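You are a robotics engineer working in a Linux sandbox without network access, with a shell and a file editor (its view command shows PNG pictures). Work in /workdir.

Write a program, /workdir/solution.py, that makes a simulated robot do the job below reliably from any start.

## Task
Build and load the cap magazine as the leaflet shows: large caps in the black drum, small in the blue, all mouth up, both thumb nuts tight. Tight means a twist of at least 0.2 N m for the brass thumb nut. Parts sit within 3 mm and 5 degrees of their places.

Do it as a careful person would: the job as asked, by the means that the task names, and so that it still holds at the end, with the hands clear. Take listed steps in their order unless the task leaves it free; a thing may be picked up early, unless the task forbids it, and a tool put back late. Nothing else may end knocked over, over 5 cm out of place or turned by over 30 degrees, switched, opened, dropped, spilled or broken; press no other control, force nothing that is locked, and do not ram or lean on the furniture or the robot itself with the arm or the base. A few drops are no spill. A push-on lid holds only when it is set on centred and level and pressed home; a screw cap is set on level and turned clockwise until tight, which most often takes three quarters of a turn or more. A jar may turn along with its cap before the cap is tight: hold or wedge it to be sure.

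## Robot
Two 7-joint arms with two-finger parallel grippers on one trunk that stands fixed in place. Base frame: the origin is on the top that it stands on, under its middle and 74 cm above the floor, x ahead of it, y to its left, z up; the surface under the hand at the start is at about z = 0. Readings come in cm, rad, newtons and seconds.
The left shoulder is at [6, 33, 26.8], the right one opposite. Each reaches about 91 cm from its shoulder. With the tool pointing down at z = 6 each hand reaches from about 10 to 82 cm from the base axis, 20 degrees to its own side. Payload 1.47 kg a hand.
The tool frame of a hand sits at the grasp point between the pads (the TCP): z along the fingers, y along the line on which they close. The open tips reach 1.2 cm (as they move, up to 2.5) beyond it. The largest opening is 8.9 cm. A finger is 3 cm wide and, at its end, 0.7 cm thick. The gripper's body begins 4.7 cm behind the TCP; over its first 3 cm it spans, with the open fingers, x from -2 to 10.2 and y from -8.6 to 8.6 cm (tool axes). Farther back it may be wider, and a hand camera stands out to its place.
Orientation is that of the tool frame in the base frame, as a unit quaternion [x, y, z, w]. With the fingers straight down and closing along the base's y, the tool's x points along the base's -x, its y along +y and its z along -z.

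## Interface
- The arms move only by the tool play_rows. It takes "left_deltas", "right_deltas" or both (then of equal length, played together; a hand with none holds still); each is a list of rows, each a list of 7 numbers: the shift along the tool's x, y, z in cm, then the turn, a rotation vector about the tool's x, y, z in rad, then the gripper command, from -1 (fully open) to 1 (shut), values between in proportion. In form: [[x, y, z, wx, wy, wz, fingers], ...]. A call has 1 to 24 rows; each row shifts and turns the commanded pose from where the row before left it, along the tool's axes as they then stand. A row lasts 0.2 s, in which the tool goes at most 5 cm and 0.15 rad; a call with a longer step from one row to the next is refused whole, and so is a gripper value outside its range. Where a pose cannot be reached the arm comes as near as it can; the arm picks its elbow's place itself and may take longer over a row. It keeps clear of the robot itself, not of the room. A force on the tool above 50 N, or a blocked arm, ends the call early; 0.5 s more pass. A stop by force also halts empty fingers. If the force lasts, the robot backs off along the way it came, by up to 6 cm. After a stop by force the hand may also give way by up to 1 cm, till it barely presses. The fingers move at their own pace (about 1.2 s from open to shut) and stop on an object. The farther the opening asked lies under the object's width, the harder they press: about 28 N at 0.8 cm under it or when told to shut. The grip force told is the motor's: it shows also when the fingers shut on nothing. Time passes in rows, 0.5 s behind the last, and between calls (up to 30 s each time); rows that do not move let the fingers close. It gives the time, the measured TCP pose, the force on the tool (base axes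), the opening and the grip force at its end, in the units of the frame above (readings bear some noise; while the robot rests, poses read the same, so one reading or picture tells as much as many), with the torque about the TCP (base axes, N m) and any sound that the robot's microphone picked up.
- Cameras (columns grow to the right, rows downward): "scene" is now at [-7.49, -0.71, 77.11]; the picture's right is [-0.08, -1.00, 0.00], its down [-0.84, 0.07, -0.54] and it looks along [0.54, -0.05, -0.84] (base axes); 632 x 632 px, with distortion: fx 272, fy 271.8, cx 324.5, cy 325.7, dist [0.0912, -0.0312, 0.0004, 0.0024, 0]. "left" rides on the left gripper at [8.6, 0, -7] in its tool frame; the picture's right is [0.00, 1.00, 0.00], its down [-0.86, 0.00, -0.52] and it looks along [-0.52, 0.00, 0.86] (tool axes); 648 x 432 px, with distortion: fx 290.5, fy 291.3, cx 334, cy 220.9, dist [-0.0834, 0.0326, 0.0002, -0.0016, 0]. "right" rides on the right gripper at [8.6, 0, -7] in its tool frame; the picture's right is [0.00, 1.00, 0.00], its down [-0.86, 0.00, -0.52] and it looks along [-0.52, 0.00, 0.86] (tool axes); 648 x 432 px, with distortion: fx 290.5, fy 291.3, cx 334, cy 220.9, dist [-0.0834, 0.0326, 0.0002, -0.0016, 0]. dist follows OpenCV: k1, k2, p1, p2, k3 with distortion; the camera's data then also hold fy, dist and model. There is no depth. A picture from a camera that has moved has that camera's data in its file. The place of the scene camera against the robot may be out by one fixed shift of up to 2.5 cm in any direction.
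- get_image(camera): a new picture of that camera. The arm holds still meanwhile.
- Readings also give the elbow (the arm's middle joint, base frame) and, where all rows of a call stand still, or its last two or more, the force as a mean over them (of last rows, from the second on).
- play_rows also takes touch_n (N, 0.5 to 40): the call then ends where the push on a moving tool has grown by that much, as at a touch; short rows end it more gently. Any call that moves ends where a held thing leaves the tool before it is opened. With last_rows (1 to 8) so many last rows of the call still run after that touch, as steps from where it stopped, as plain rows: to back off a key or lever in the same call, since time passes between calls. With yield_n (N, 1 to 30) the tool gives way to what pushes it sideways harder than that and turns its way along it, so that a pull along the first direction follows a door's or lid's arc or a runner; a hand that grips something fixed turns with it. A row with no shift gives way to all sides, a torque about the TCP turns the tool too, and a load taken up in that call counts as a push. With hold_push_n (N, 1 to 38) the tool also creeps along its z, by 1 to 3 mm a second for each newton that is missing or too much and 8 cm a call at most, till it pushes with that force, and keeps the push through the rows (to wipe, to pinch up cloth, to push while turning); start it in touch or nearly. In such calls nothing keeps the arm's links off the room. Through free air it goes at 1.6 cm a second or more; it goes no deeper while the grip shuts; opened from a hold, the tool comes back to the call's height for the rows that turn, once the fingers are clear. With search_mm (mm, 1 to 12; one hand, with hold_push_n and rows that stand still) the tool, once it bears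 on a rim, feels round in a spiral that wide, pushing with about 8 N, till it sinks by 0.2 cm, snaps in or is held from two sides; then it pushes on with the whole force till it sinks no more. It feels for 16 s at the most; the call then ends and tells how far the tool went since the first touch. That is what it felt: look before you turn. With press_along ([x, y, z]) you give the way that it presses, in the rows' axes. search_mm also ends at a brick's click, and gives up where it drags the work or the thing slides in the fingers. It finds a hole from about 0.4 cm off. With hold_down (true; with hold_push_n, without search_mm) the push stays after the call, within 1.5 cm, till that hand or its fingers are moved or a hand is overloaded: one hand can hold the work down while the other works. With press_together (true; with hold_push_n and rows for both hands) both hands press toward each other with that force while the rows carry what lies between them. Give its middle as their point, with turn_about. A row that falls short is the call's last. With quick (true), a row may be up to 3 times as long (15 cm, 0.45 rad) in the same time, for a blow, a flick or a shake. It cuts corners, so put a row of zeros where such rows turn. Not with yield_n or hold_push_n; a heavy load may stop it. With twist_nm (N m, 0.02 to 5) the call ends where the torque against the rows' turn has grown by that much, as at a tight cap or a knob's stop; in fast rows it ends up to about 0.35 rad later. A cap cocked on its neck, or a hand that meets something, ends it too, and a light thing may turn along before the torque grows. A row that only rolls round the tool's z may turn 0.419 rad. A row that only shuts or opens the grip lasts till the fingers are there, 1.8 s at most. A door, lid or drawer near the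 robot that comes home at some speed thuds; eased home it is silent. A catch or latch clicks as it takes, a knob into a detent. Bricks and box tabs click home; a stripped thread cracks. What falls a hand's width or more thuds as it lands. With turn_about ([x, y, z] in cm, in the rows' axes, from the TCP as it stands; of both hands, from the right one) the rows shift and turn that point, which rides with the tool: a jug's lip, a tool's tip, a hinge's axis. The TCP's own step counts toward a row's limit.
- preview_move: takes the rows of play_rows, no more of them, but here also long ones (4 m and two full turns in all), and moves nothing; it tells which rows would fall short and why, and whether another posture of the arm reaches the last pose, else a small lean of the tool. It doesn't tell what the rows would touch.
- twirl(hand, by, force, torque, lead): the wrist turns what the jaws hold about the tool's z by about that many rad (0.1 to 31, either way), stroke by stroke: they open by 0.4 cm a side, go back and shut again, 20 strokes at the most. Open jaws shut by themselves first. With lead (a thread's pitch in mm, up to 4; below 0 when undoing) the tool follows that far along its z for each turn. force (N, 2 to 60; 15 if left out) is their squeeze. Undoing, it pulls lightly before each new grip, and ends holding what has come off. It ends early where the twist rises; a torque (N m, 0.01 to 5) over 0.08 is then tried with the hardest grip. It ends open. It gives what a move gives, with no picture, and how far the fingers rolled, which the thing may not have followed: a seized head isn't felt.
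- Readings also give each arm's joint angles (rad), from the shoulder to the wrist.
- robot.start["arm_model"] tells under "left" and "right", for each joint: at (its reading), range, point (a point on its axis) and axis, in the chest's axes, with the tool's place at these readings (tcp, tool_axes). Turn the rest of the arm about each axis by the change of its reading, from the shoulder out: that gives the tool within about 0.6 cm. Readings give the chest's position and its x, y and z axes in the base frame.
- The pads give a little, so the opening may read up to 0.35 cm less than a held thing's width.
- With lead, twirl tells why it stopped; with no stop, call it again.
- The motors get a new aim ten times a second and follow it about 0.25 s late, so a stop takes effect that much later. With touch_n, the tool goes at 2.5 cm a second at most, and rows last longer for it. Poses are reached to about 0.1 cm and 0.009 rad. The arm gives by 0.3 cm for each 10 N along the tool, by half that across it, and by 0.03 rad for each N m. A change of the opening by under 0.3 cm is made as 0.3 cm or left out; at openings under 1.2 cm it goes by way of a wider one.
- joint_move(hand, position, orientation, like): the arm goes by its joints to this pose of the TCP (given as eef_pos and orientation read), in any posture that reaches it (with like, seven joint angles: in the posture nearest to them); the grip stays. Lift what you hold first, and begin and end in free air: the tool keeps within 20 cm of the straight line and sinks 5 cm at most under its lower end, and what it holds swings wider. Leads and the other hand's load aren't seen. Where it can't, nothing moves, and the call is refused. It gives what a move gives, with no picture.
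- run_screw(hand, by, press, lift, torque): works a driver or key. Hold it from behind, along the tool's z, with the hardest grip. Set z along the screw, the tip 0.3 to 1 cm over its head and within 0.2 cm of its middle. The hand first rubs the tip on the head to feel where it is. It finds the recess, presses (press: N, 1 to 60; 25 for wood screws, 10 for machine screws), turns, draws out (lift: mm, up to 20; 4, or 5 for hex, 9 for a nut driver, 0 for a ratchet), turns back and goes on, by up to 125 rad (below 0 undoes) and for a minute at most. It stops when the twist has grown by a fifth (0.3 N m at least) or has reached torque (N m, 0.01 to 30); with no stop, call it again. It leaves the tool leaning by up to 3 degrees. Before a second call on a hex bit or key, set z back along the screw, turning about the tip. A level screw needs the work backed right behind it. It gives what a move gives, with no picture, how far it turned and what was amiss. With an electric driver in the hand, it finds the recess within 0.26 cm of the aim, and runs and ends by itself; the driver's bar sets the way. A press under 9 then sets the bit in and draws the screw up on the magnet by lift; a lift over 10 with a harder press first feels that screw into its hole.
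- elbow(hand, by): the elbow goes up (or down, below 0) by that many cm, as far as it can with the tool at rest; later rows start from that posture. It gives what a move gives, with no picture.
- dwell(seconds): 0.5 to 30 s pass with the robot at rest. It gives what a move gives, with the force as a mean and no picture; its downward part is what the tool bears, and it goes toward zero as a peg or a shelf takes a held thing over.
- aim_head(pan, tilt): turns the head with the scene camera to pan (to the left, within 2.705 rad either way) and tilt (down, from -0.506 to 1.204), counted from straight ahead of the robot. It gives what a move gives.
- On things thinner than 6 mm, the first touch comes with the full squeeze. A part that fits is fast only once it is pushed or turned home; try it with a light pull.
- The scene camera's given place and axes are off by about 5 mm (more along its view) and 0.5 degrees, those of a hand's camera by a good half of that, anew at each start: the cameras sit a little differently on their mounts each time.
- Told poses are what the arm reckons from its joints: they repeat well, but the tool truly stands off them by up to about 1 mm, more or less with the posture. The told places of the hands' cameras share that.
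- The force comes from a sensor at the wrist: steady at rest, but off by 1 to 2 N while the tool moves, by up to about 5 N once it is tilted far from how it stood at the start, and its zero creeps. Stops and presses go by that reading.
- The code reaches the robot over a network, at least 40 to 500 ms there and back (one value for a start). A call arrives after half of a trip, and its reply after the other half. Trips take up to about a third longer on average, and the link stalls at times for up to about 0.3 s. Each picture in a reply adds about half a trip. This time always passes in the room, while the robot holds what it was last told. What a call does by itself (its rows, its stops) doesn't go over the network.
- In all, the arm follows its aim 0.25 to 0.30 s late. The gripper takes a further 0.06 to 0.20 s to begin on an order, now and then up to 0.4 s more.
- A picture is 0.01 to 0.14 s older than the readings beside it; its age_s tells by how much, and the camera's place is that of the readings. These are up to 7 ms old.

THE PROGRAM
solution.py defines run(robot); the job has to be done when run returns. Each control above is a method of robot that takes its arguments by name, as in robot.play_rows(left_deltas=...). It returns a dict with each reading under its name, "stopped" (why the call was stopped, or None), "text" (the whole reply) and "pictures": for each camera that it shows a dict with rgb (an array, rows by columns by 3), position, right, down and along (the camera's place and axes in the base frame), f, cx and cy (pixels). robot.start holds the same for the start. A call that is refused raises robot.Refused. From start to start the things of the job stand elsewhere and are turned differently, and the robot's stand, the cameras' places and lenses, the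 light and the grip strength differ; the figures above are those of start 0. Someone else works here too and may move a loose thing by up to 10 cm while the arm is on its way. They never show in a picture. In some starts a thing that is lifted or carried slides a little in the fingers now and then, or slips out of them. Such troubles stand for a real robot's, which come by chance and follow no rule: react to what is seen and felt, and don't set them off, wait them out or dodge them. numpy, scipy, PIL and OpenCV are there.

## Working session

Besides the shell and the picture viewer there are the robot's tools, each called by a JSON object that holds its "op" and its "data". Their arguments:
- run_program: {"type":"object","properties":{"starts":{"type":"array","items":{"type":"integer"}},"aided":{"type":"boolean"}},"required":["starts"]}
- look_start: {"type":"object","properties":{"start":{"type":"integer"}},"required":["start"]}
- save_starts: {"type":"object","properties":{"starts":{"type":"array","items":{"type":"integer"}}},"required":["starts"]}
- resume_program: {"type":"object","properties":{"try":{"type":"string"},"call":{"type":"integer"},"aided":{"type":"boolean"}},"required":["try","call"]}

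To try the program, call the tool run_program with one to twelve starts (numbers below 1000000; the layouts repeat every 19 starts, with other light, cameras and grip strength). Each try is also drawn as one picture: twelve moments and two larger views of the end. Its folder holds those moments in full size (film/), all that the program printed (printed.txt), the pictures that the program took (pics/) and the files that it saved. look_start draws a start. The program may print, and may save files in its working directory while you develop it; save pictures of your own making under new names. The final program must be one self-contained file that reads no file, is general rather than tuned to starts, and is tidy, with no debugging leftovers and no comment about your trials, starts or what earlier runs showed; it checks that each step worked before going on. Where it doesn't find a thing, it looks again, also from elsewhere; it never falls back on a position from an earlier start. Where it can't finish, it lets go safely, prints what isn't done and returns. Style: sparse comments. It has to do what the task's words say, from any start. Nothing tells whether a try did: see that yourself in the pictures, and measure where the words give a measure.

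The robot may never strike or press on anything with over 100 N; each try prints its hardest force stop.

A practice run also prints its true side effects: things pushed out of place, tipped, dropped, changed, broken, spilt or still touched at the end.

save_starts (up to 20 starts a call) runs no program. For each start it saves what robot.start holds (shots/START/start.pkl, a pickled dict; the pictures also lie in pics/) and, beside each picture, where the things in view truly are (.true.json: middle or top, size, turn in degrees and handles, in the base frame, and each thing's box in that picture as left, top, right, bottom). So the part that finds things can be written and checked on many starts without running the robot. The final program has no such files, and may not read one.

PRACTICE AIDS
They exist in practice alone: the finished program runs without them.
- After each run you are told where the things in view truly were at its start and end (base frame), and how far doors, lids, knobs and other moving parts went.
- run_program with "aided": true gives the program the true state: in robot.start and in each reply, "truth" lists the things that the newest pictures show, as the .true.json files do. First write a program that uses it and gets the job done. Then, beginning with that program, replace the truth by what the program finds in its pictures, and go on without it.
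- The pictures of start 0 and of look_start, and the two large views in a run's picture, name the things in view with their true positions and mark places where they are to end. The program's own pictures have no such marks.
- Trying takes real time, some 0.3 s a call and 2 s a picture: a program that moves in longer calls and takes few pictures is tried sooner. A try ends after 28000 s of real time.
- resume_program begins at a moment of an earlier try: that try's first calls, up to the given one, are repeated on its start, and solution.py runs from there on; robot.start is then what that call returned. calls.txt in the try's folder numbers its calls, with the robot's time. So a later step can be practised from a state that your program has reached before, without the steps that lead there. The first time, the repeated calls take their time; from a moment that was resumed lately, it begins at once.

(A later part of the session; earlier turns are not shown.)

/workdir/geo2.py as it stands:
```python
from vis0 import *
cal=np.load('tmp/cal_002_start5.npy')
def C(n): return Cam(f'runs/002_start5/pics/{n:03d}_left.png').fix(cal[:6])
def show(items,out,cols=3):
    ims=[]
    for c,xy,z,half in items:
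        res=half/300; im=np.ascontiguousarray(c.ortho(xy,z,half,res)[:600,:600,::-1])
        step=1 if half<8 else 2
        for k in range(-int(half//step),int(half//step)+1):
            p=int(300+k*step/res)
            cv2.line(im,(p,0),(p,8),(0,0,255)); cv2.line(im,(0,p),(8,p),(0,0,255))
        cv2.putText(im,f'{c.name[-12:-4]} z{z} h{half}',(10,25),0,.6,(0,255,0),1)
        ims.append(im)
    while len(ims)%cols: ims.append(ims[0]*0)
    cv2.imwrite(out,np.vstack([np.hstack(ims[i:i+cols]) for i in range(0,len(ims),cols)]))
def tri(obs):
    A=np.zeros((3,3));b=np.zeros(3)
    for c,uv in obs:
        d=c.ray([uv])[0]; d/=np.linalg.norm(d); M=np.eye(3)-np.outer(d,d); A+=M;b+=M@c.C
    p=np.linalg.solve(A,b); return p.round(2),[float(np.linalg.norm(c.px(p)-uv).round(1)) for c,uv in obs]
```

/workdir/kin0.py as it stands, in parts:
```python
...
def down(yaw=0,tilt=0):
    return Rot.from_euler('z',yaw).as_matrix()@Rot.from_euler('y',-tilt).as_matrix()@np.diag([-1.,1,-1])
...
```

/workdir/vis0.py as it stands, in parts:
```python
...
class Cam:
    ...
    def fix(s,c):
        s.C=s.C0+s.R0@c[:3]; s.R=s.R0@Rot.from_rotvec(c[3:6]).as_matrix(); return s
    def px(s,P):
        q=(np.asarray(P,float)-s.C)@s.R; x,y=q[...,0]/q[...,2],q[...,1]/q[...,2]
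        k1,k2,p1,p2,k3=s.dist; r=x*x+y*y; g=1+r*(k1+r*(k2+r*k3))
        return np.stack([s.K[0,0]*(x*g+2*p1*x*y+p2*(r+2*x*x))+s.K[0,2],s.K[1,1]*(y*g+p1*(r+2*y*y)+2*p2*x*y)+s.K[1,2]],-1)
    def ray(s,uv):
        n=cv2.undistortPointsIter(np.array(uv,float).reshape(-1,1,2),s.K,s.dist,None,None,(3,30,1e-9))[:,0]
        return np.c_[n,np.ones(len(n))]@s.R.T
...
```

```bash
cd /workdir
cat > geo4.py <<'EOF'
from vis0 import *
from kin0 import down
import itertools
def box(x,y,z): return np.array(list(itertools.product(x,y,z)),float)
def tip(w): return np.interp(w,[0,1.3,2.2,3.1,4.4,6.7,8.9],[2.5,2.52,2.51,2.47,2.35,1.96,1.22])
def parts(w):
    a,t=w/2,tip(w); out=[]
    for s in(-1,1):
        out+=[box((-1.5,1.5),(s*a,s*(a+.65)),(t,t-4.3)),box((-1.,1.),(s*a,s*(a+1.2)),(t-1.2,t-4.3)),box((-1.5,1.5),(s*(a+.1),s*(a+1.6)),(t-3.9,t-5.3)),
          np.r_[box((-1.5,1.5),(s*(a+.2),s*(a+1.5)),(t-4.8,)),box((-1.5,1.5),(s*1.2,s*3),(-6.5,))],
          np.r_[box((-.8,.8),(s*a,s*(a+1.6)),(t-4.4,)),box((-.8,.8),(s*(a*.75+5.1),),(-4.2-.1*w,-5.4))]]
    out+=[box((-2.1,2.1),(-4.4,4.4),(-4.9,-7)),box((-3.7,3.7),(-4,4),(-12,-15))]
    c=np.array([8.6,0,-7]); out.append(c+box((-1.7,1.7),(-1.9,1.9),(0,-2.8))@np.array([[.86,0,.52],[0,1,0],[-.52,0,.86]]))
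    return out
if __name__=='__main__':
    ims=[]
    for n,yaw in ((7,3.14),(9,2.57),(12,4.14)):
        c=Cam(f'runs/006_start5/pics/{n:03d}_right.png'); im=cv2.resize(np.clip(c.rgb[:,:,::-1].astype(float)**.6*9,0,255).astype(np.uint8),None,fx=3,fy=3,interpolation=cv2.INTER_CUBIC)
        for P in parts(2.2):
            cv2.polylines(im,[cv2.convexHull((c.px(P@down(yaw).T+[40,4,24])*3+1).astype(np.int32))],True,(0,255,0),1)
        ims.append(im[450:1250,900:1500])
    top=np.hstack(ims); ims=[]
    cal=np.load('tmp/cal_003_start5.npy')[:6]
    for n,w,p in ((15,8.87,[20,15.0,8.01]),(34,3.09,[20.08,15,8.07]),(52,0,[19.97,14.99,8])):
        c=Cam(f'runs/003_start5/pics/{n:03d}_left.png'); 
        Rt=c.R0@np.array([[0,1,0],[-.857,0,-.515],[-.515,0,.857]]); pt=c.C0-Rt@[8.6,0,-7]; c.fix(cal)
        im=cv2.resize(np.clip(c.rgb[:,:,::-1].astype(float)**.6*9,0,255).astype(np.uint8),None,fx=2,fy=2,interpolation=cv2.INTER_CUBIC)
        for P in parts(w)[:10]:
            cv2.polylines(im,[cv2.convexHull((c.px(P@Rt.T+pt)*2+.5).astype(np.int32))],True,(0,255,0),1)
        ims.append(im[450:,100:700])
    cv2.imwrite('tmp/a.png',np.vstack([top,np.hstack(ims)]))
EOF
python3 geo4.py; python3 - <<'EOF'
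from geo2 import *
a=Cam('runs/006_start5/pics/017_left.png'); s=Cam('shots/5/pics/000_scene.png'); r=Cam('runs/005_start5/pics/102_right.png')
for uv in [(328,190),(322,280),(310,420),(375,165),(292,190),(365,150),(331,130),(331,98)]:
    d=a.ray([uv])[0]; print(uv,(a.C+d*(-a.C[1]/d[1])).round(1))
for uv in [(50,150),(50,190),(88,200),(40,237)]:
    d=r.ray([uv])[0]; print(uv,(r.C+d*(-r.C[1]/d[1])).round(1))
EOF
```

```text
(328, 190) [-0.9  0.  10.3]
(322, 280) [-2.9  0.  22.7]
(310, 420) [-7.3  0.  43.6]
(375, 165) [10.6  0.  10. ]
(292, 190) [-16.9   0.    6.9]
(365, 150) [8.7 0.  7.8]
(331, 130) [0.1 0.  1.9]
(331, 98) [ 0.1  0.  -3. ]
(50, 150) [11.6  0.  13.4]
(50, 190) [3.  0.  4.4]
(88, 200) [5.5 0.  1.2]
(40, 237) [-19.6   0.  -17. ]
```

View /workdir/tmp/a.png

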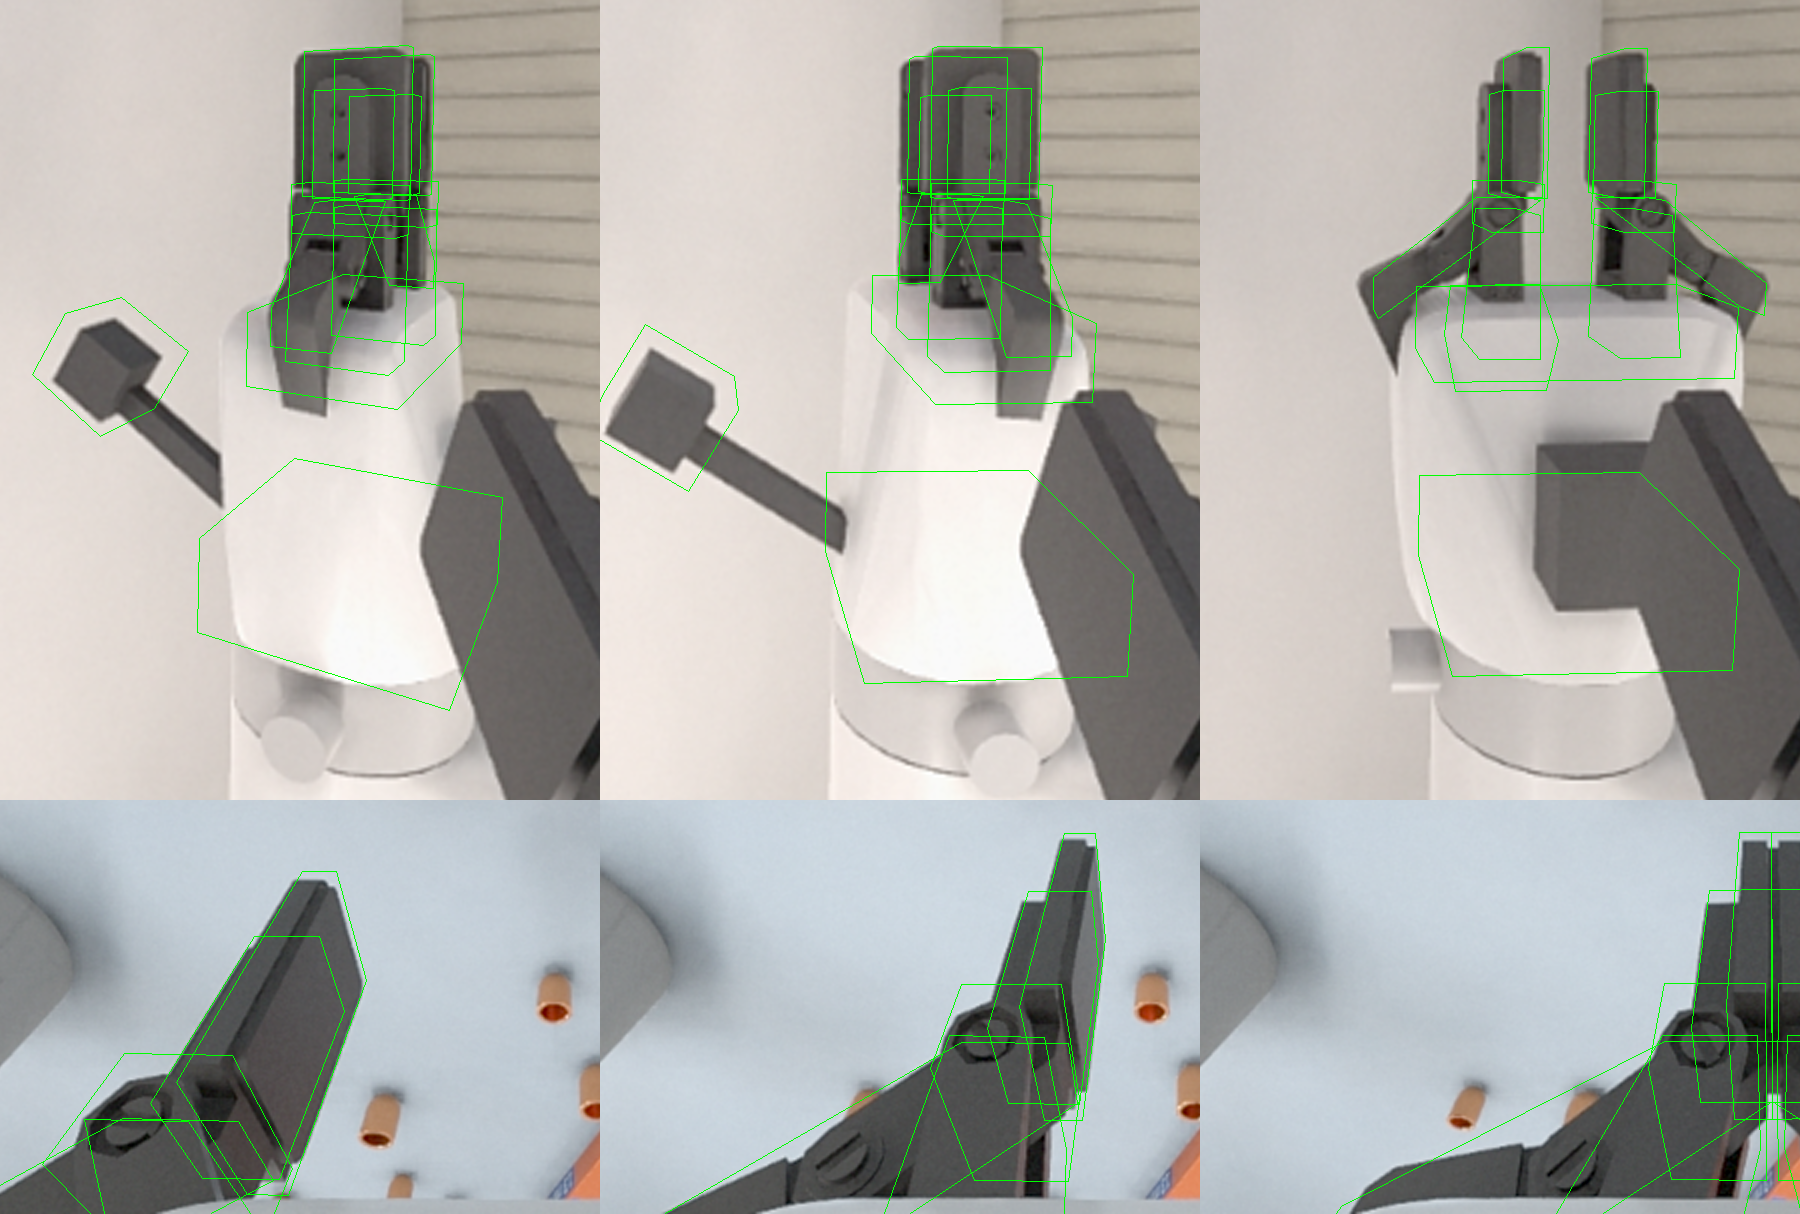

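```bash
cd /workdir && ls && cat vis0.py kin0.py exp_head.py geo4.py
```

```text
exp_head.py
geo1.py
geo2.py
geo3.py
geo4.py
kin0.py
mont.py
pics
runs
shots
solution.py
start0
tmp
vis0.py
import numpy as np, cv2, json, glob, pickle
from scipy.spatial.transform import Rotation as Rot
from scipy.optimize import least_squares
from scipy import ndimage as ndi
class Cam:
    def __init__(s,f):
        s.name=f
        s.d=d=json.load(open(f[:-4]+'.json')); s.rgb=cv2.imread(f)[:,:,::-1].copy()
        s.C0=np.array(d['position']); s.R0=Rot.from_matrix(np.array([d['right'],d['down'],d['along']]).T).as_matrix()
        s.K=np.array([[d['f'],0,d['cx']],[0,d['fy'],d['cy']],[0,0,1]]); s.dist=np.array(d['dist'],float)
        s.fix(np.zeros(6))
    def fix(s,c):
        s.C=s.C0+s.R0@c[:3]; s.R=s.R0@Rot.from_rotvec(c[3:6]).as_matrix(); return s
    def px(s,P):
        q=(np.asarray(P,float)-s.C)@s.R; x,y=q[...,0]/q[...,2],q[...,1]/q[...,2]
        k1,k2,p1,p2,k3=s.dist; r=x*x+y*y; g=1+r*(k1+r*(k2+r*k3))
        return np.stack([s.K[0,0]*(x*g+2*p1*x*y+p2*(r+2*x*x))+s.K[0,2],s.K[1,1]*(y*g+p1*(r+2*y*y)+2*p2*x*y)+s.K[1,2]],-1)
    def ray(s,uv):
        n=cv2.undistortPointsIter(np.array(uv,float).reshape(-1,1,2),s.K,s.dist,None,None,(3,30,1e-9))[:,0]
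        return np.c_[n,np.ones(len(n))]@s.R.T
    def hit(s,uv,z):
        d=s.ray(uv); return s.C+d*((z-s.C[2])/d[:,2])[:,None]
    def ortho(s,c,z,half,res):
        g=np.arange(-half,half,res); X,Y=np.meshgrid(g,g,indexing='ij')
        uv=s.px(np.stack([c[0]-X,c[1]-Y,X*0+z],-1)).astype(np.float32)
        return cv2.remap(s.rgb,uv[...,0],uv[...,1],cv2.INTER_CUBIC)
import numpy as np
from scipy.spatial.transform import Rotation as Rot
SH={'left':np.array([6,33,26.8]),'right':np.array([6,-33,26.8])}
def unit(v): return v/np.linalg.norm(v,axis=-1,keepdims=True)
def dot(a,b): return (a*b).sum(-1)
def down(yaw=0,tilt=0):
    return Rot.from_euler('z',yaw).as_matrix()@Rot.from_euler('y',-tilt).as_matrix()@np.diag([-1.,1,-1])
def ik(h,p,R):
    p=np.asarray(p,float); z=R[...,2]; S=SH[h]; up=np.array([0,0,1.])
    L1,L2=np.hypot(5.25,29.3),np.hypot(7.75,34.25)
    F=p-24.7*z-S
    e=unit(np.cross(np.cross(up,p-S),-z))
    for _ in range(8):
        W=F-7.6*e; d=np.linalg.norm(W,axis=-1)
        out=unit(W*[1,1,0]); el=np.arctan2(dot(W,out),W[...,2])
        a1=el-np.arccos(np.clip((L1*L1+d*d-L2*L2)/(2*L1*d),-1,1))
        a2=el+np.arccos(np.clip((L2*L2+d*d-L1*L1)/(2*L2*d),-1,1))
        q2=a1-np.arctan2(5.25,29.3); a5=a2+np.arctan2(7.75,34.25)
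        f=out*np.sin(a5)[...,None]+up*np.cos(a5)[...,None]
        side=np.cross(up,out); n=unit(np.cross(f,z)); n=n*np.sign(dot(n,side))[...,None]
        e=np.cross(z,n)
    ang=lambda a,b,ax: np.arctan2(dot(np.cross(a,b),ax),dot(a,b))
    s=-1 if h=='left' else 1
    q=np.stack([s*np.arctan2(out[...,1],out[...,0]),q2,0*q2,a5-q2,s*ang(side,n,f),ang(f,z,n),s*ang(e,R[...,0],z)],-1)
    E=S+L1*(out*np.sin(a1)[...,None]+up*np.cos(a1)[...,None])
    return q,L1+L2-d,E,W+S
if __name__=='__main__':
    np.set_printoptions(precision=3,suppress=True)
    print(ik('left',[37.26,11.99,33.76],down())); print(ik('right',[33.23,-20.75,35.08],down()))
    for t in (0,.3,.5,.6,.7,.8,.9,1): print(t,ik('left',np.array([83.1,1.7,1])-2*down(2.76,-t)[:,2],down(2.76,-t))[:2])
    for t in (0,.3,.5,.7): print(t,ik('right',np.array([2.6,-24.5,1])-2*down(1.95-3.14,t)[:,2],down(1.95-3.14,-t))[:2])
import numpy as np, cv2, pickle, time
import numpy as np
from scipy.spatial.transform import Rotation as Rot
SH={'left':np.array([6,33,26.8]),'right':np.array([6,-33,26.8])}
def unit(v): return v/np.linalg.norm(v,axis=-1,keepdims=True)
def dot(a,b): return (a*b).sum(-1)
def down(yaw=0,tilt=0):
    return Rot.from_euler('z',yaw).as_matrix()@Rot.from_euler('y',-tilt).as_matrix()@np.diag([-1.,1,-1])
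def ik(h,p,R):
    p=np.asarray(p,float); z=R[...,2]; S=SH[h]; up=np.array([0,0,1.])
    L1,L2=np.hypot(5.25,29.3),np.hypot(7.75,34.25)
    F=p-24.7*z-S
    e=unit(np.cross(np.cross(up,p-S),-z))
    for _ in range(8):
        W=F-7.6*e; d=np.linalg.norm(W,axis=-1)
        out=unit(W*[1,1,0]); el=np.arctan2(dot(W,out),W[...,2])
        a1=el-np.arccos(np.clip((L1*L1+d*d-L2*L2)/(2*L1*d),-1,1))
        a2=el+np.arccos(np.clip((L2*L2+d*d-L1*L1)/(2*L2*d),-1,1))
        q2=a1-np.arctan2(5.25,29.3); a5=a2+np.arctan2(7.75,34.25)
        f=out*np.sin(a5)[...,None]+up*np.cos(a5)[...,None]
        side=np.cross(up,out); n=unit(np.cross(f,z)); n=n*np.sign(dot(n,side))[...,None]
        e=np.cross(z,n)
    ang=lambda a,b,ax: np.arctan2(dot(np.cross(a,b),ax),dot(a,b))
    s=-1 if h=='left' else 1
    q=np.stack([s*np.arctan2(out[...,1],out[...,0]),q2,0*q2,a5-q2,s*ang(side,n,f),ang(f,z,n),s*ang(e,R[...,0],z)],-1)
    E=S+L1*(out*np.sin(a1)[...,None]+up*np.cos(a1)[...,None])
    return q,L1+L2-d,E,W+S
def pose(st,h):
    return np.array(st[h+'_eef_pos'],float), Rot.from_quat(st[h+'_orientation']).as_matrix()
class B:
    def __init__(s,r):
        s.r=r; s.st=r.start; s.g={'left':-1,'right':-1}
    def rep(s,tag,h,full=False):
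        st=s.st
        print(tag,h,st[h+'_eef_pos'],'t',st['time_s'],'w',st[h+'_width'],'gf',st[h+'_gripper_force'],'F',st[h+'_ft_force'],'T',st[h+'_wrist_torque'],st['stopped'] or '',{k:v for k,v in st.items() if not k.startswith(('left_','right_','chest','head','time_s','text','pictures','truth','stopped'))} or '')
        if full: print(st['text'][:400],'...',st['text'][-400:])
    def play(s,h,rows,**kw):
        for i in range(0,len(rows),24):
            s.st=s.r.play_rows(**{h+'_deltas':[[float(x) for x in r] for r in rows[i:i+24]]},**kw)
            if s.st['stopped']: break
    def move(s,h,p,R,step=4,tag='move',**kw):
        p0,R0=pose(s.st,h); p=np.array(p,float)
        w=Rot.from_matrix(R0.T@R).as_rotvec()
        n=int(max(1,np.ceil(np.linalg.norm(p-p0)/step),np.ceil(np.linalg.norm(w)/0.14)))
        rows=[];Rc=R0
        for i in range(n):
            rows.append(list(Rc.T@(p-p0)/n)+list(w/n)+[s.g[h]]); Rc=Rc@Rot.from_rotvec(w/n).as_matrix()
        s.play(h,rows,**kw); s.rep(tag,h)
    def dz(s,h,d,step=3,tag='dz',**kw):
        p,R=pose(s.st,h); s.move(h,p+[0,0,d],R,step,tag,**kw)
    def grip(s,h,w):
        s.g[h]=float(np.clip(1-(w+.04)/4.44,-1,1)); s.play(h,[[0]*6+[s.g[h]]]); s.rep('grip',h)
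    def jm(s,h,p,R):
        try:
            s.st=s.r.joint_move(hand=h,position=[float(x) for x in p],orientation=[float(x) for x in Rot.from_matrix(R).as_quat()],like=[float(x) for x in ik(h,p,R)[0]]); return True
        except s.r.Refused as e: print('refused',h,p,e)
    def pic(s,c):
        r=s.r.get_image(camera=c)
        return r
    def truth(s,c,near):
        for t in s.pic(c).get('truth',[]):
            if np.hypot(t['centre'][0]-near[0],t['centre'][1]-near[1])<5.5: print('   truth',t['name'],t['centre'],t['yaw'],t['tilt'],t['foot_top_z'])
from vis0 import *
from kin0 import down
import itertools
def box(x,y,z): return np.array(list(itertools.product(x,y,z)),float)
def tip(w): return np.interp(w,[0,1.3,2.2,3.1,4.4,6.7,8.9],[2.5,2.52,2.51,2.47,2.35,1.96,1.22])
def parts(w):
    a,t=w/2,tip(w); out=[]
    for s in(-1,1):
        out+=[box((-1.5,1.5),(s*a,s*(a+.65)),(t,t-4.3)),box((-1.,1.),(s*a,s*(a+1.2)),(t-1.2,t-4.3)),box((-1.5,1.5),(s*(a+.1),s*(a+1.6)),(t-3.9,t-5.3)),
          np.r_[box((-1.5,1.5),(s*(a+.2),s*(a+1.5)),(t-4.8,)),box((-1.5,1.5),(s*1.2,s*3),(-6.5,))],
          np.r_[box((-.8,.8),(s*a,s*(a+1.6)),(t-4.4,)),box((-.8,.8),(s*(a*.75+5.1),),(-4.2-.1*w,-5.4))]]
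    out+=[box((-2.1,2.1),(-4.4,4.4),(-4.9,-7)),box((-3.7,3.7),(-4,4),(-12,-15))]
    c=np.array([8.6,0,-7]); out.append(c+box((-1.7,1.7),(-1.9,1.9),(0,-2.8))@np.array([[.86,0,.52],[0,1,0],[-.52,0,.86]]))
    return out
if __name__=='__main__':
    ims=[]
    for n,yaw in ((7,3.14),(9,2.57),(12,4.14)):
        c=Cam(f'runs/006_start5/pics/{n:03d}_right.png'); im=cv2.resize(np.clip(c.rgb[:,:,::-1].astype(float)**.6*9,0,255).astype(np.uint8),None,fx=3,fy=3,interpolation=cv2.INTER_CUBIC)
        for P in parts(2.2):
            cv2.polylines(im,[cv2.convexHull((c.px(P@down(yaw).T+[40,4,24])*3+1).astype(np.int32))],True,(0,255,0),1)
        ims.append(im[450:1250,900:1500])
    top=np.hstack(ims); ims=[]
    cal=np.load('tmp/cal_003_start5.npy')[:6]
    for n,w,p in ((15,8.87,[20,15.0,8.01]),(34,3.09,[20.08,15,8.07]),(52,0,[19.97,14.99,8])):
        c=Cam(f'runs/003_start5/pics/{n:03d}_left.png'); 
        Rt=c.R0@np.array([[0,1,0],[-.857,0,-.515],[-.515,0,.857]]); pt=c.C0-Rt@[8.6,0,-7]; c.fix(cal)
        im=cv2.resize(np.clip(c.rgb[:,:,::-1].astype(float)**.6*9,0,255).astype(np.uint8),None,fx=2,fy=2,interpolation=cv2.INTER_CUBIC)
        for P in parts(w)[:10]:
            cv2.polylines(im,[cv2.convexHull((c.px(P@Rt.T+pt)*2+.5).astype(np.int32))],True,(0,255,0),1)
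        ims.append(im[450:,100:700])
    cv2.imwrite('tmp/a.png',np.vstack([top,np.hstack(ims)]))
```

```bash
cd /workdir && cat solution.py | head -150; cat geo1.py geo2.py mont.py; ls runs runs/006_start5 shots/0 shots/0/pics
```

```text
import numpy as np, cv2, pickle, time
import numpy as np
from scipy.spatial.transform import Rotation as Rot
SH={'left':np.array([6,33,26.8]),'right':np.array([6,-33,26.8])}
def unit(v): return v/np.linalg.norm(v,axis=-1,keepdims=True)
def dot(a,b): return (a*b).sum(-1)
def down(yaw=0,tilt=0):
    return Rot.from_euler('z',yaw).as_matrix()@Rot.from_euler('y',-tilt).as_matrix()@np.diag([-1.,1,-1])
def ik(h,p,R):
    p=np.asarray(p,float); z=R[...,2]; S=SH[h]; up=np.array([0,0,1.])
    L1,L2=np.hypot(5.25,29.3),np.hypot(7.75,34.25)
    F=p-24.7*z-S
    e=unit(np.cross(np.cross(up,p-S),-z))
    for _ in range(8):
        W=F-7.6*e; d=np.linalg.norm(W,axis=-1)
        out=unit(W*[1,1,0]); el=np.arctan2(dot(W,out),W[...,2])
        a1=el-np.arccos(np.clip((L1*L1+d*d-L2*L2)/(2*L1*d),-1,1))
        a2=el+np.arccos(np.clip((L2*L2+d*d-L1*L1)/(2*L2*d),-1,1))
        q2=a1-np.arctan2(5.25,29.3); a5=a2+np.arctan2(7.75,34.25)
        f=out*np.sin(a5)[...,None]+up*np.cos(a5)[...,None]
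        side=np.cross(up,out); n=unit(np.cross(f,z)); n=n*np.sign(dot(n,side))[...,None]
        e=np.cross(z,n)
    ang=lambda a,b,ax: np.arctan2(dot(np.cross(a,b),ax),dot(a,b))
    s=-1 if h=='left' else 1
    q=np.stack([s*np.arctan2(out[...,1],out[...,0]),q2,0*q2,a5-q2,s*ang(side,n,f),ang(f,z,n),s*ang(e,R[...,0],z)],-1)
    E=S+L1*(out*np.sin(a1)[...,None]+up*np.cos(a1)[...,None])
    return q,L1+L2-d,E,W+S
def pose(st,h):
    return np.array(st[h+'_eef_pos'],float), Rot.from_quat(st[h+'_orientation']).as_matrix()
class B:
    def __init__(s,r):
        s.r=r; s.st=r.start; s.g={'left':-1,'right':-1}
    def rep(s,tag,h,full=False):
        st=s.st
        print(tag,h,st[h+'_eef_pos'],'t',st['time_s'],'w',st[h+'_width'],'gf',st[h+'_gripper_force'],'F',st[h+'_ft_force'],'T',st[h+'_wrist_torque'],st['stopped'] or '',{k:v for k,v in st.items() if not k.startswith(('left_','right_','chest','head','time_s','text','pictures','truth','stopped'))} or '')
        if full: print(st['text'][:400],'...',st['text'][-400:])
    def play(s,h,rows,**kw):
        for i in range(0,len(rows),24):
            s.st=s.r.play_rows(**{h+'_deltas':[[float(x) for x in r] for r in rows[i:i+24]]},**kw)
            if s.st['stopped']: break
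    def move(s,h,p,R,step=4,tag='move',**kw):
        p0,R0=pose(s.st,h); p=np.array(p,float)
        w=Rot.from_matrix(R0.T@R).as_rotvec()
        n=int(max(1,np.ceil(np.linalg.norm(p-p0)/step),np.ceil(np.linalg.norm(w)/0.14)))
        rows=[];Rc=R0
        for i in range(n):
            rows.append(list(Rc.T@(p-p0)/n)+list(w/n)+[s.g[h]]); Rc=Rc@Rot.from_rotvec(w/n).as_matrix()
        s.play(h,rows,**kw); s.rep(tag,h)
    def dz(s,h,d,step=3,tag='dz',**kw):
        p,R=pose(s.st,h); s.move(h,p+[0,0,d],R,step,tag,**kw)
    def grip(s,h,w):
        s.g[h]=float(np.clip(1-(w+.04)/4.44,-1,1)); s.play(h,[[0]*6+[s.g[h]]]); s.rep('grip',h)
    def jm(s,h,p,R):
        try:
            s.st=s.r.joint_move(hand=h,position=[float(x) for x in p],orientation=[float(x) for x in Rot.from_matrix(R).as_quat()],like=[float(x) for x in ik(h,p,R)[0]]); return True
        except s.r.Refused as e: print('refused',h,p,e)
    def pic(s,c):
        r=s.r.get_image(camera=c)
        return r
    def truth(s,c,near):
        for t in s.pic(c).get('truth',[]):
            if np.hypot(t['centre'][0]-near[0],t['centre'][1]-near[1])<5.5: print('   truth',t['name'],t['centre'],t['yaw'],t['tilt'],t['foot_top_z'])
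def run(robot):
    b=B(robot); L,Rr='left','right'
    b.jm(Rr,[35,-45,25],down(-2))
    def where():
        return [t for t in b.pic(L)['truth'] if t['name']=='black drum'][0]
    t=[t for t in robot.start['truth'] if t['name']=='black drum'][0]
    for k,step in enumerate((2.8,2.8,1.0,4.5)):
        p=t['centre']; b.jm(L,[p[0],p[1],9],down(1.57)); b.grip(L,3.8)
        b.move(L,[p[0],p[1],4.0],down(1.57),touch_n=4)
        b.grip(L,1.7); b.dz(L,3); t=where(); print('   T',t['foot_top_z'],t['tilt'])
        b.dz(L,5.5,step); t=where(); print('   T',t['foot_top_z'],t['tilt'])
        if not b.st['stopped']:
            b.move(L,[p[0]-10,p[1],12.5],down(2.5)); b.move(L,[p[0],p[1],12.5],down(1.57))
            t=where(); print('   T',t['foot_top_z'],t['tilt'])
            b.dz(L,-7); b.dz(L,-2,touch_n=4)
        b.grip(L,3.8); b.dz(L,5); t=where()
from vis0 import *
def screws(c):
    f=c.rgb.astype(float); o=(f[...,0]>1.9*f[...,1])&(f[...,0]>70)
    lab,n=ndi.label(o); big=lab==1+np.argmax(ndi.sum(o,lab,range(1,n+1)))
    out=[]
    lab,n=ndi.label(ndi.binary_fill_holes(big)&~big)
    for i in range(1,n+1):
        m=lab==i
        if 40<m.sum()<900 and np.median(f[m].max(1))<75:
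            v,u=np.nonzero(m); out.append((u.mean(),v.mean(),m.sum()))
    return out
for run in ('002_start5','003_start5'):
    obs=[]
    for f in sorted(glob.glob(f'runs/{run}/pics/*left.png')):
        c=Cam(f)
        for u,v,a in screws(c):
            p=c.hit([(u,v)],1.6)[0]
            if abs(abs(p[0]-34.5)-5.1)<1.5 and abs(abs(p[1]+3)-11.4)<1.5: obs.append((c,np.array([u,v]),np.sign(p[0]-34.5),np.sign(p[1]+2.5)))
    def res(x):
        r=[]
        for c,uv,sx,sy in obs:
            c.fix(x[:6]); R=Rot.from_euler('z',x[9]).as_matrix()
            r+=list(c.px(x[6:9]+R@[sx*x[10],sy*x[11],0])-uv)
        return np.r_[r,x[:3]/0.3*.5,x[3:6]/0.005*.5]
    s=least_squares(res,[0,0,0,0,0,0,34.5,-3,1.6,0,5.1,11.4],loss='soft_l1')
    print(run,len(obs),np.round(s.x,3),np.std(s.fun[:-6]))
    np.save(f'tmp/cal_{run}.npy',s.x)
from vis0 import *
cal=np.load('tmp/cal_002_start5.npy')
def C(n): return Cam(f'runs/002_start5/pics/{n:03d}_left.png').fix(cal[:6])
def show(items,out,cols=3):
    ims=[]
    for c,xy,z,half in items:
        res=half/300; im=np.ascontiguousarray(c.ortho(xy,z,half,res)[:600,:600,::-1])
        step=1 if half<8 else 2
        for k in range(-int(half//step),int(half//step)+1):
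            p=int(300+k*step/res)
            cv2.line(im,(p,0),(p,8),(0,0,255)); cv2.line(im,(0,p),(8,p),(0,0,255))
        cv2.putText(im,f'{c.name[-12:-4]} z{z} h{half}',(10,25),0,.6,(0,255,0),1)
        ims.append(im)
    while len(ims)%cols: ims.append(ims[0]*0)
    cv2.imwrite(out,np.vstack([np.hstack(ims[i:i+cols]) for i in range(0,len(ims),cols)]))
def tri(obs):
    A=np.zeros((3,3));b=np.zeros(3)
    for c,uv in obs:
        d=c.ray([uv])[0]; d/=np.linalg.norm(d); M=np.eye(3)-np.outer(d,d); A+=M;b+=M@c.C
    p=np.linalg.solve(A,b); return p.round(2),[float(np.linalg.norm(c.px(p)-uv).round(1)) for c,uv in obs]
import sys,cv2,numpy as np
# mont.py out cols scale files...
out,cols,sc=sys.argv[1],int(sys.argv[2]),float(sys.argv[3])
ims=[]
for f in sys.argv[4:]:
    crop=None
    if '@' in f:
        f,c=f.split('@'); crop=[int(x) for x in c.split(',')]
    im=cv2.imread(f)
    if crop: im=im[crop[1]:crop[3],crop[0]:crop[2]]
    im=cv2.resize(im,None,fx=sc,fy=sc,interpolation=cv2.INTER_CUBIC if sc>1 else cv2.INTER_AREA)
    cv2.putText(im,f.split('/')[-1][:-4],(3,14),0,0.5,(0,0,255),1)
    ims.append(im)
H=max(i.shape[0] for i in ims);W=max(i.shape[1] for i in ims)
ims=[cv2.copyMakeBorder(i,0,H-i.shape[0],0,W-i.shape[1],0) for i in ims]
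while len(ims)%cols: ims.append(np.zeros_like(ims[0]))
cv2.imwrite(out,np.vstack([np.hstack(ims[r:r+cols]) for r in range(0,len(ims),cols)]))
runs:
002_start5
003_start5
005_start5
006_start5
007_start10
007_start24
007_start3
007_start5

runs/006_start5:
calls.txt
film
film.png
pics
printed.txt
solution.py

shots/0:
pics
start.pkl

shots/0/pics:
000_left.json
000_left.png
000_left.true.json
000_right.json
000_right.png
000_right.true.json
000_scene.json
000_scene.png
000_scene.true.json
```

```bash
cd /workdir && python mont.py tmp/a.png 4 0.75 $(for i in 0 1 2 3 4 5 6 7 8 9 10 11; do echo shots/$i/pics/000_scene.png; done) && python mont.py tmp/b.png 4 0.75 $(for i in 12 13 14 15 16 17 18 24; do echo shots/$i/pics/000_scene.png; done); cat shots/0/pics/000_scene.true.json | head -c 2500
```

```text
{"time_s": 0.0, "things": [{"name": "black drum", "centre": [20.9, 11.2, 1.3], "size": [9.8, 9.8, 2.6], "yaw": 180.0, "tilt": 0, "foot_top_z": [0.0, 2.6], "box": [259, 367, 294, 402]}, {"name": "large weld cap", "centre": [45.6, -10.1, 1.0], "size": [1.6, 1.6, 2.0], "yaw": 92.0, "tilt": 0, "foot_top_z": [0.0, 2.0], "box": [339, 306, 343, 313]}, {"name": "large weld cap", "centre": [22.3, -18.4, 1.0], "size": [1.6, 1.6, 2.0], "yaw": 61.0, "tilt": 0, "foot_top_z": [0.0, 2.0], "box": [374, 368, 381, 376]}, {"name": "large weld cap", "centre": [41.0, -10.7, 1.0], "size": [1.6, 1.6, 2.0], "yaw": 107.0, "tilt": 0, "foot_top_z": [0.0, 2.0], "box": [342, 317, 347, 324]}, {"name": "large weld cap", "centre": [13.6, -8.8, 1.0], "size": [1.6, 1.6, 2.0], "yaw": -150.0, "tilt": 0, "foot_top_z": [0.0, 2.0], "box": [347, 400, 353, 407]}, {"name": "large weld cap", "centre": [22.8, 0.7, 1.0], "size": [1.6, 1.6, 2.0], "yaw": 150.0, "tilt": 0, "foot_top_z": [0.0, 2.0], "box": [310, 371, 315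, 378]}, {"name": "large weld cap", "centre": [53.1, -11.1, 1.0], "size": [1.6, 1.6, 2.0], "yaw": 135.0, "tilt": 0, "foot_top_z": [0.0, 2.0], "box": [339, 289, 344, 295]}, {"name": "blue drum", "centre": [71.7, 5.2, 1.3], "size": [9.8, 9.8, 2.6], "yaw": 169.0, "tilt": 0, "foot_top_z": [0.0, 2.6], "box": [281, 248, 307, 268]}, {"name": "small weld cap", "centre": [65.4, -21.9, 0.8], "size": [1.3, 1.3, 1.6], "yaw": 71.0, "tilt": 0, "foot_top_z": [0.0, 1.6]}, {"name": "small weld cap", "centre": [83.1, 1.7, 0.8], "size": [1.3, 1.3, 1.6], "yaw": 136.0, "tilt": 0, "foot_top_z": [0.0, 1.6]}, {"name": "small weld cap", "centre": [45.0, -16.3, 0.8], "size": [1.3, 1.3, 1.6], "yaw": -31.0, "tilt": 0, "foot_top_z": [0.0, 1.6]}, {"name": "small weld cap", "centre": [66.0, -15.6, 0.8], "size": [1.3, 1.3, 1.6], "yaw": -120.0, "tilt": 0, "foot_top_z": [0.0, 1.6]}, {"name": "small weld cap", "centre": [81.7, -7.4, 0.8], "size": [1.3, 1.3, 1.6], "yaw": 152.0, "tilt": 0, "foot_top_z": [0.0, 1.6]}, {"name": "small weld cap", "centre": [72.1, -26.7, 0.8], "size": [1.3, 1.3, 1.6], "yaw": 96.0, "tilt": 0, "foot_top_z": [0.0, 1.6]}, {"name": "clear cover", "centre": [47.7, 14.0, 1.6], "size": [22.0, 10.4, 3.1], "yaw": 8.0, "tilt": 0, "foot_top_z": [0.0, 3.1], "box": [254, 285, 288, 338]}, {"name": "brass thumb nut", "centre": [36.5, -14.4, 0.9], "size": [2.7, 2.7, 1.8], "yaw": -91.0, "tilt": 0, "foot_top_z": [0.0, 1.8], "box": [353, 327, 362, 336]}]}
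```

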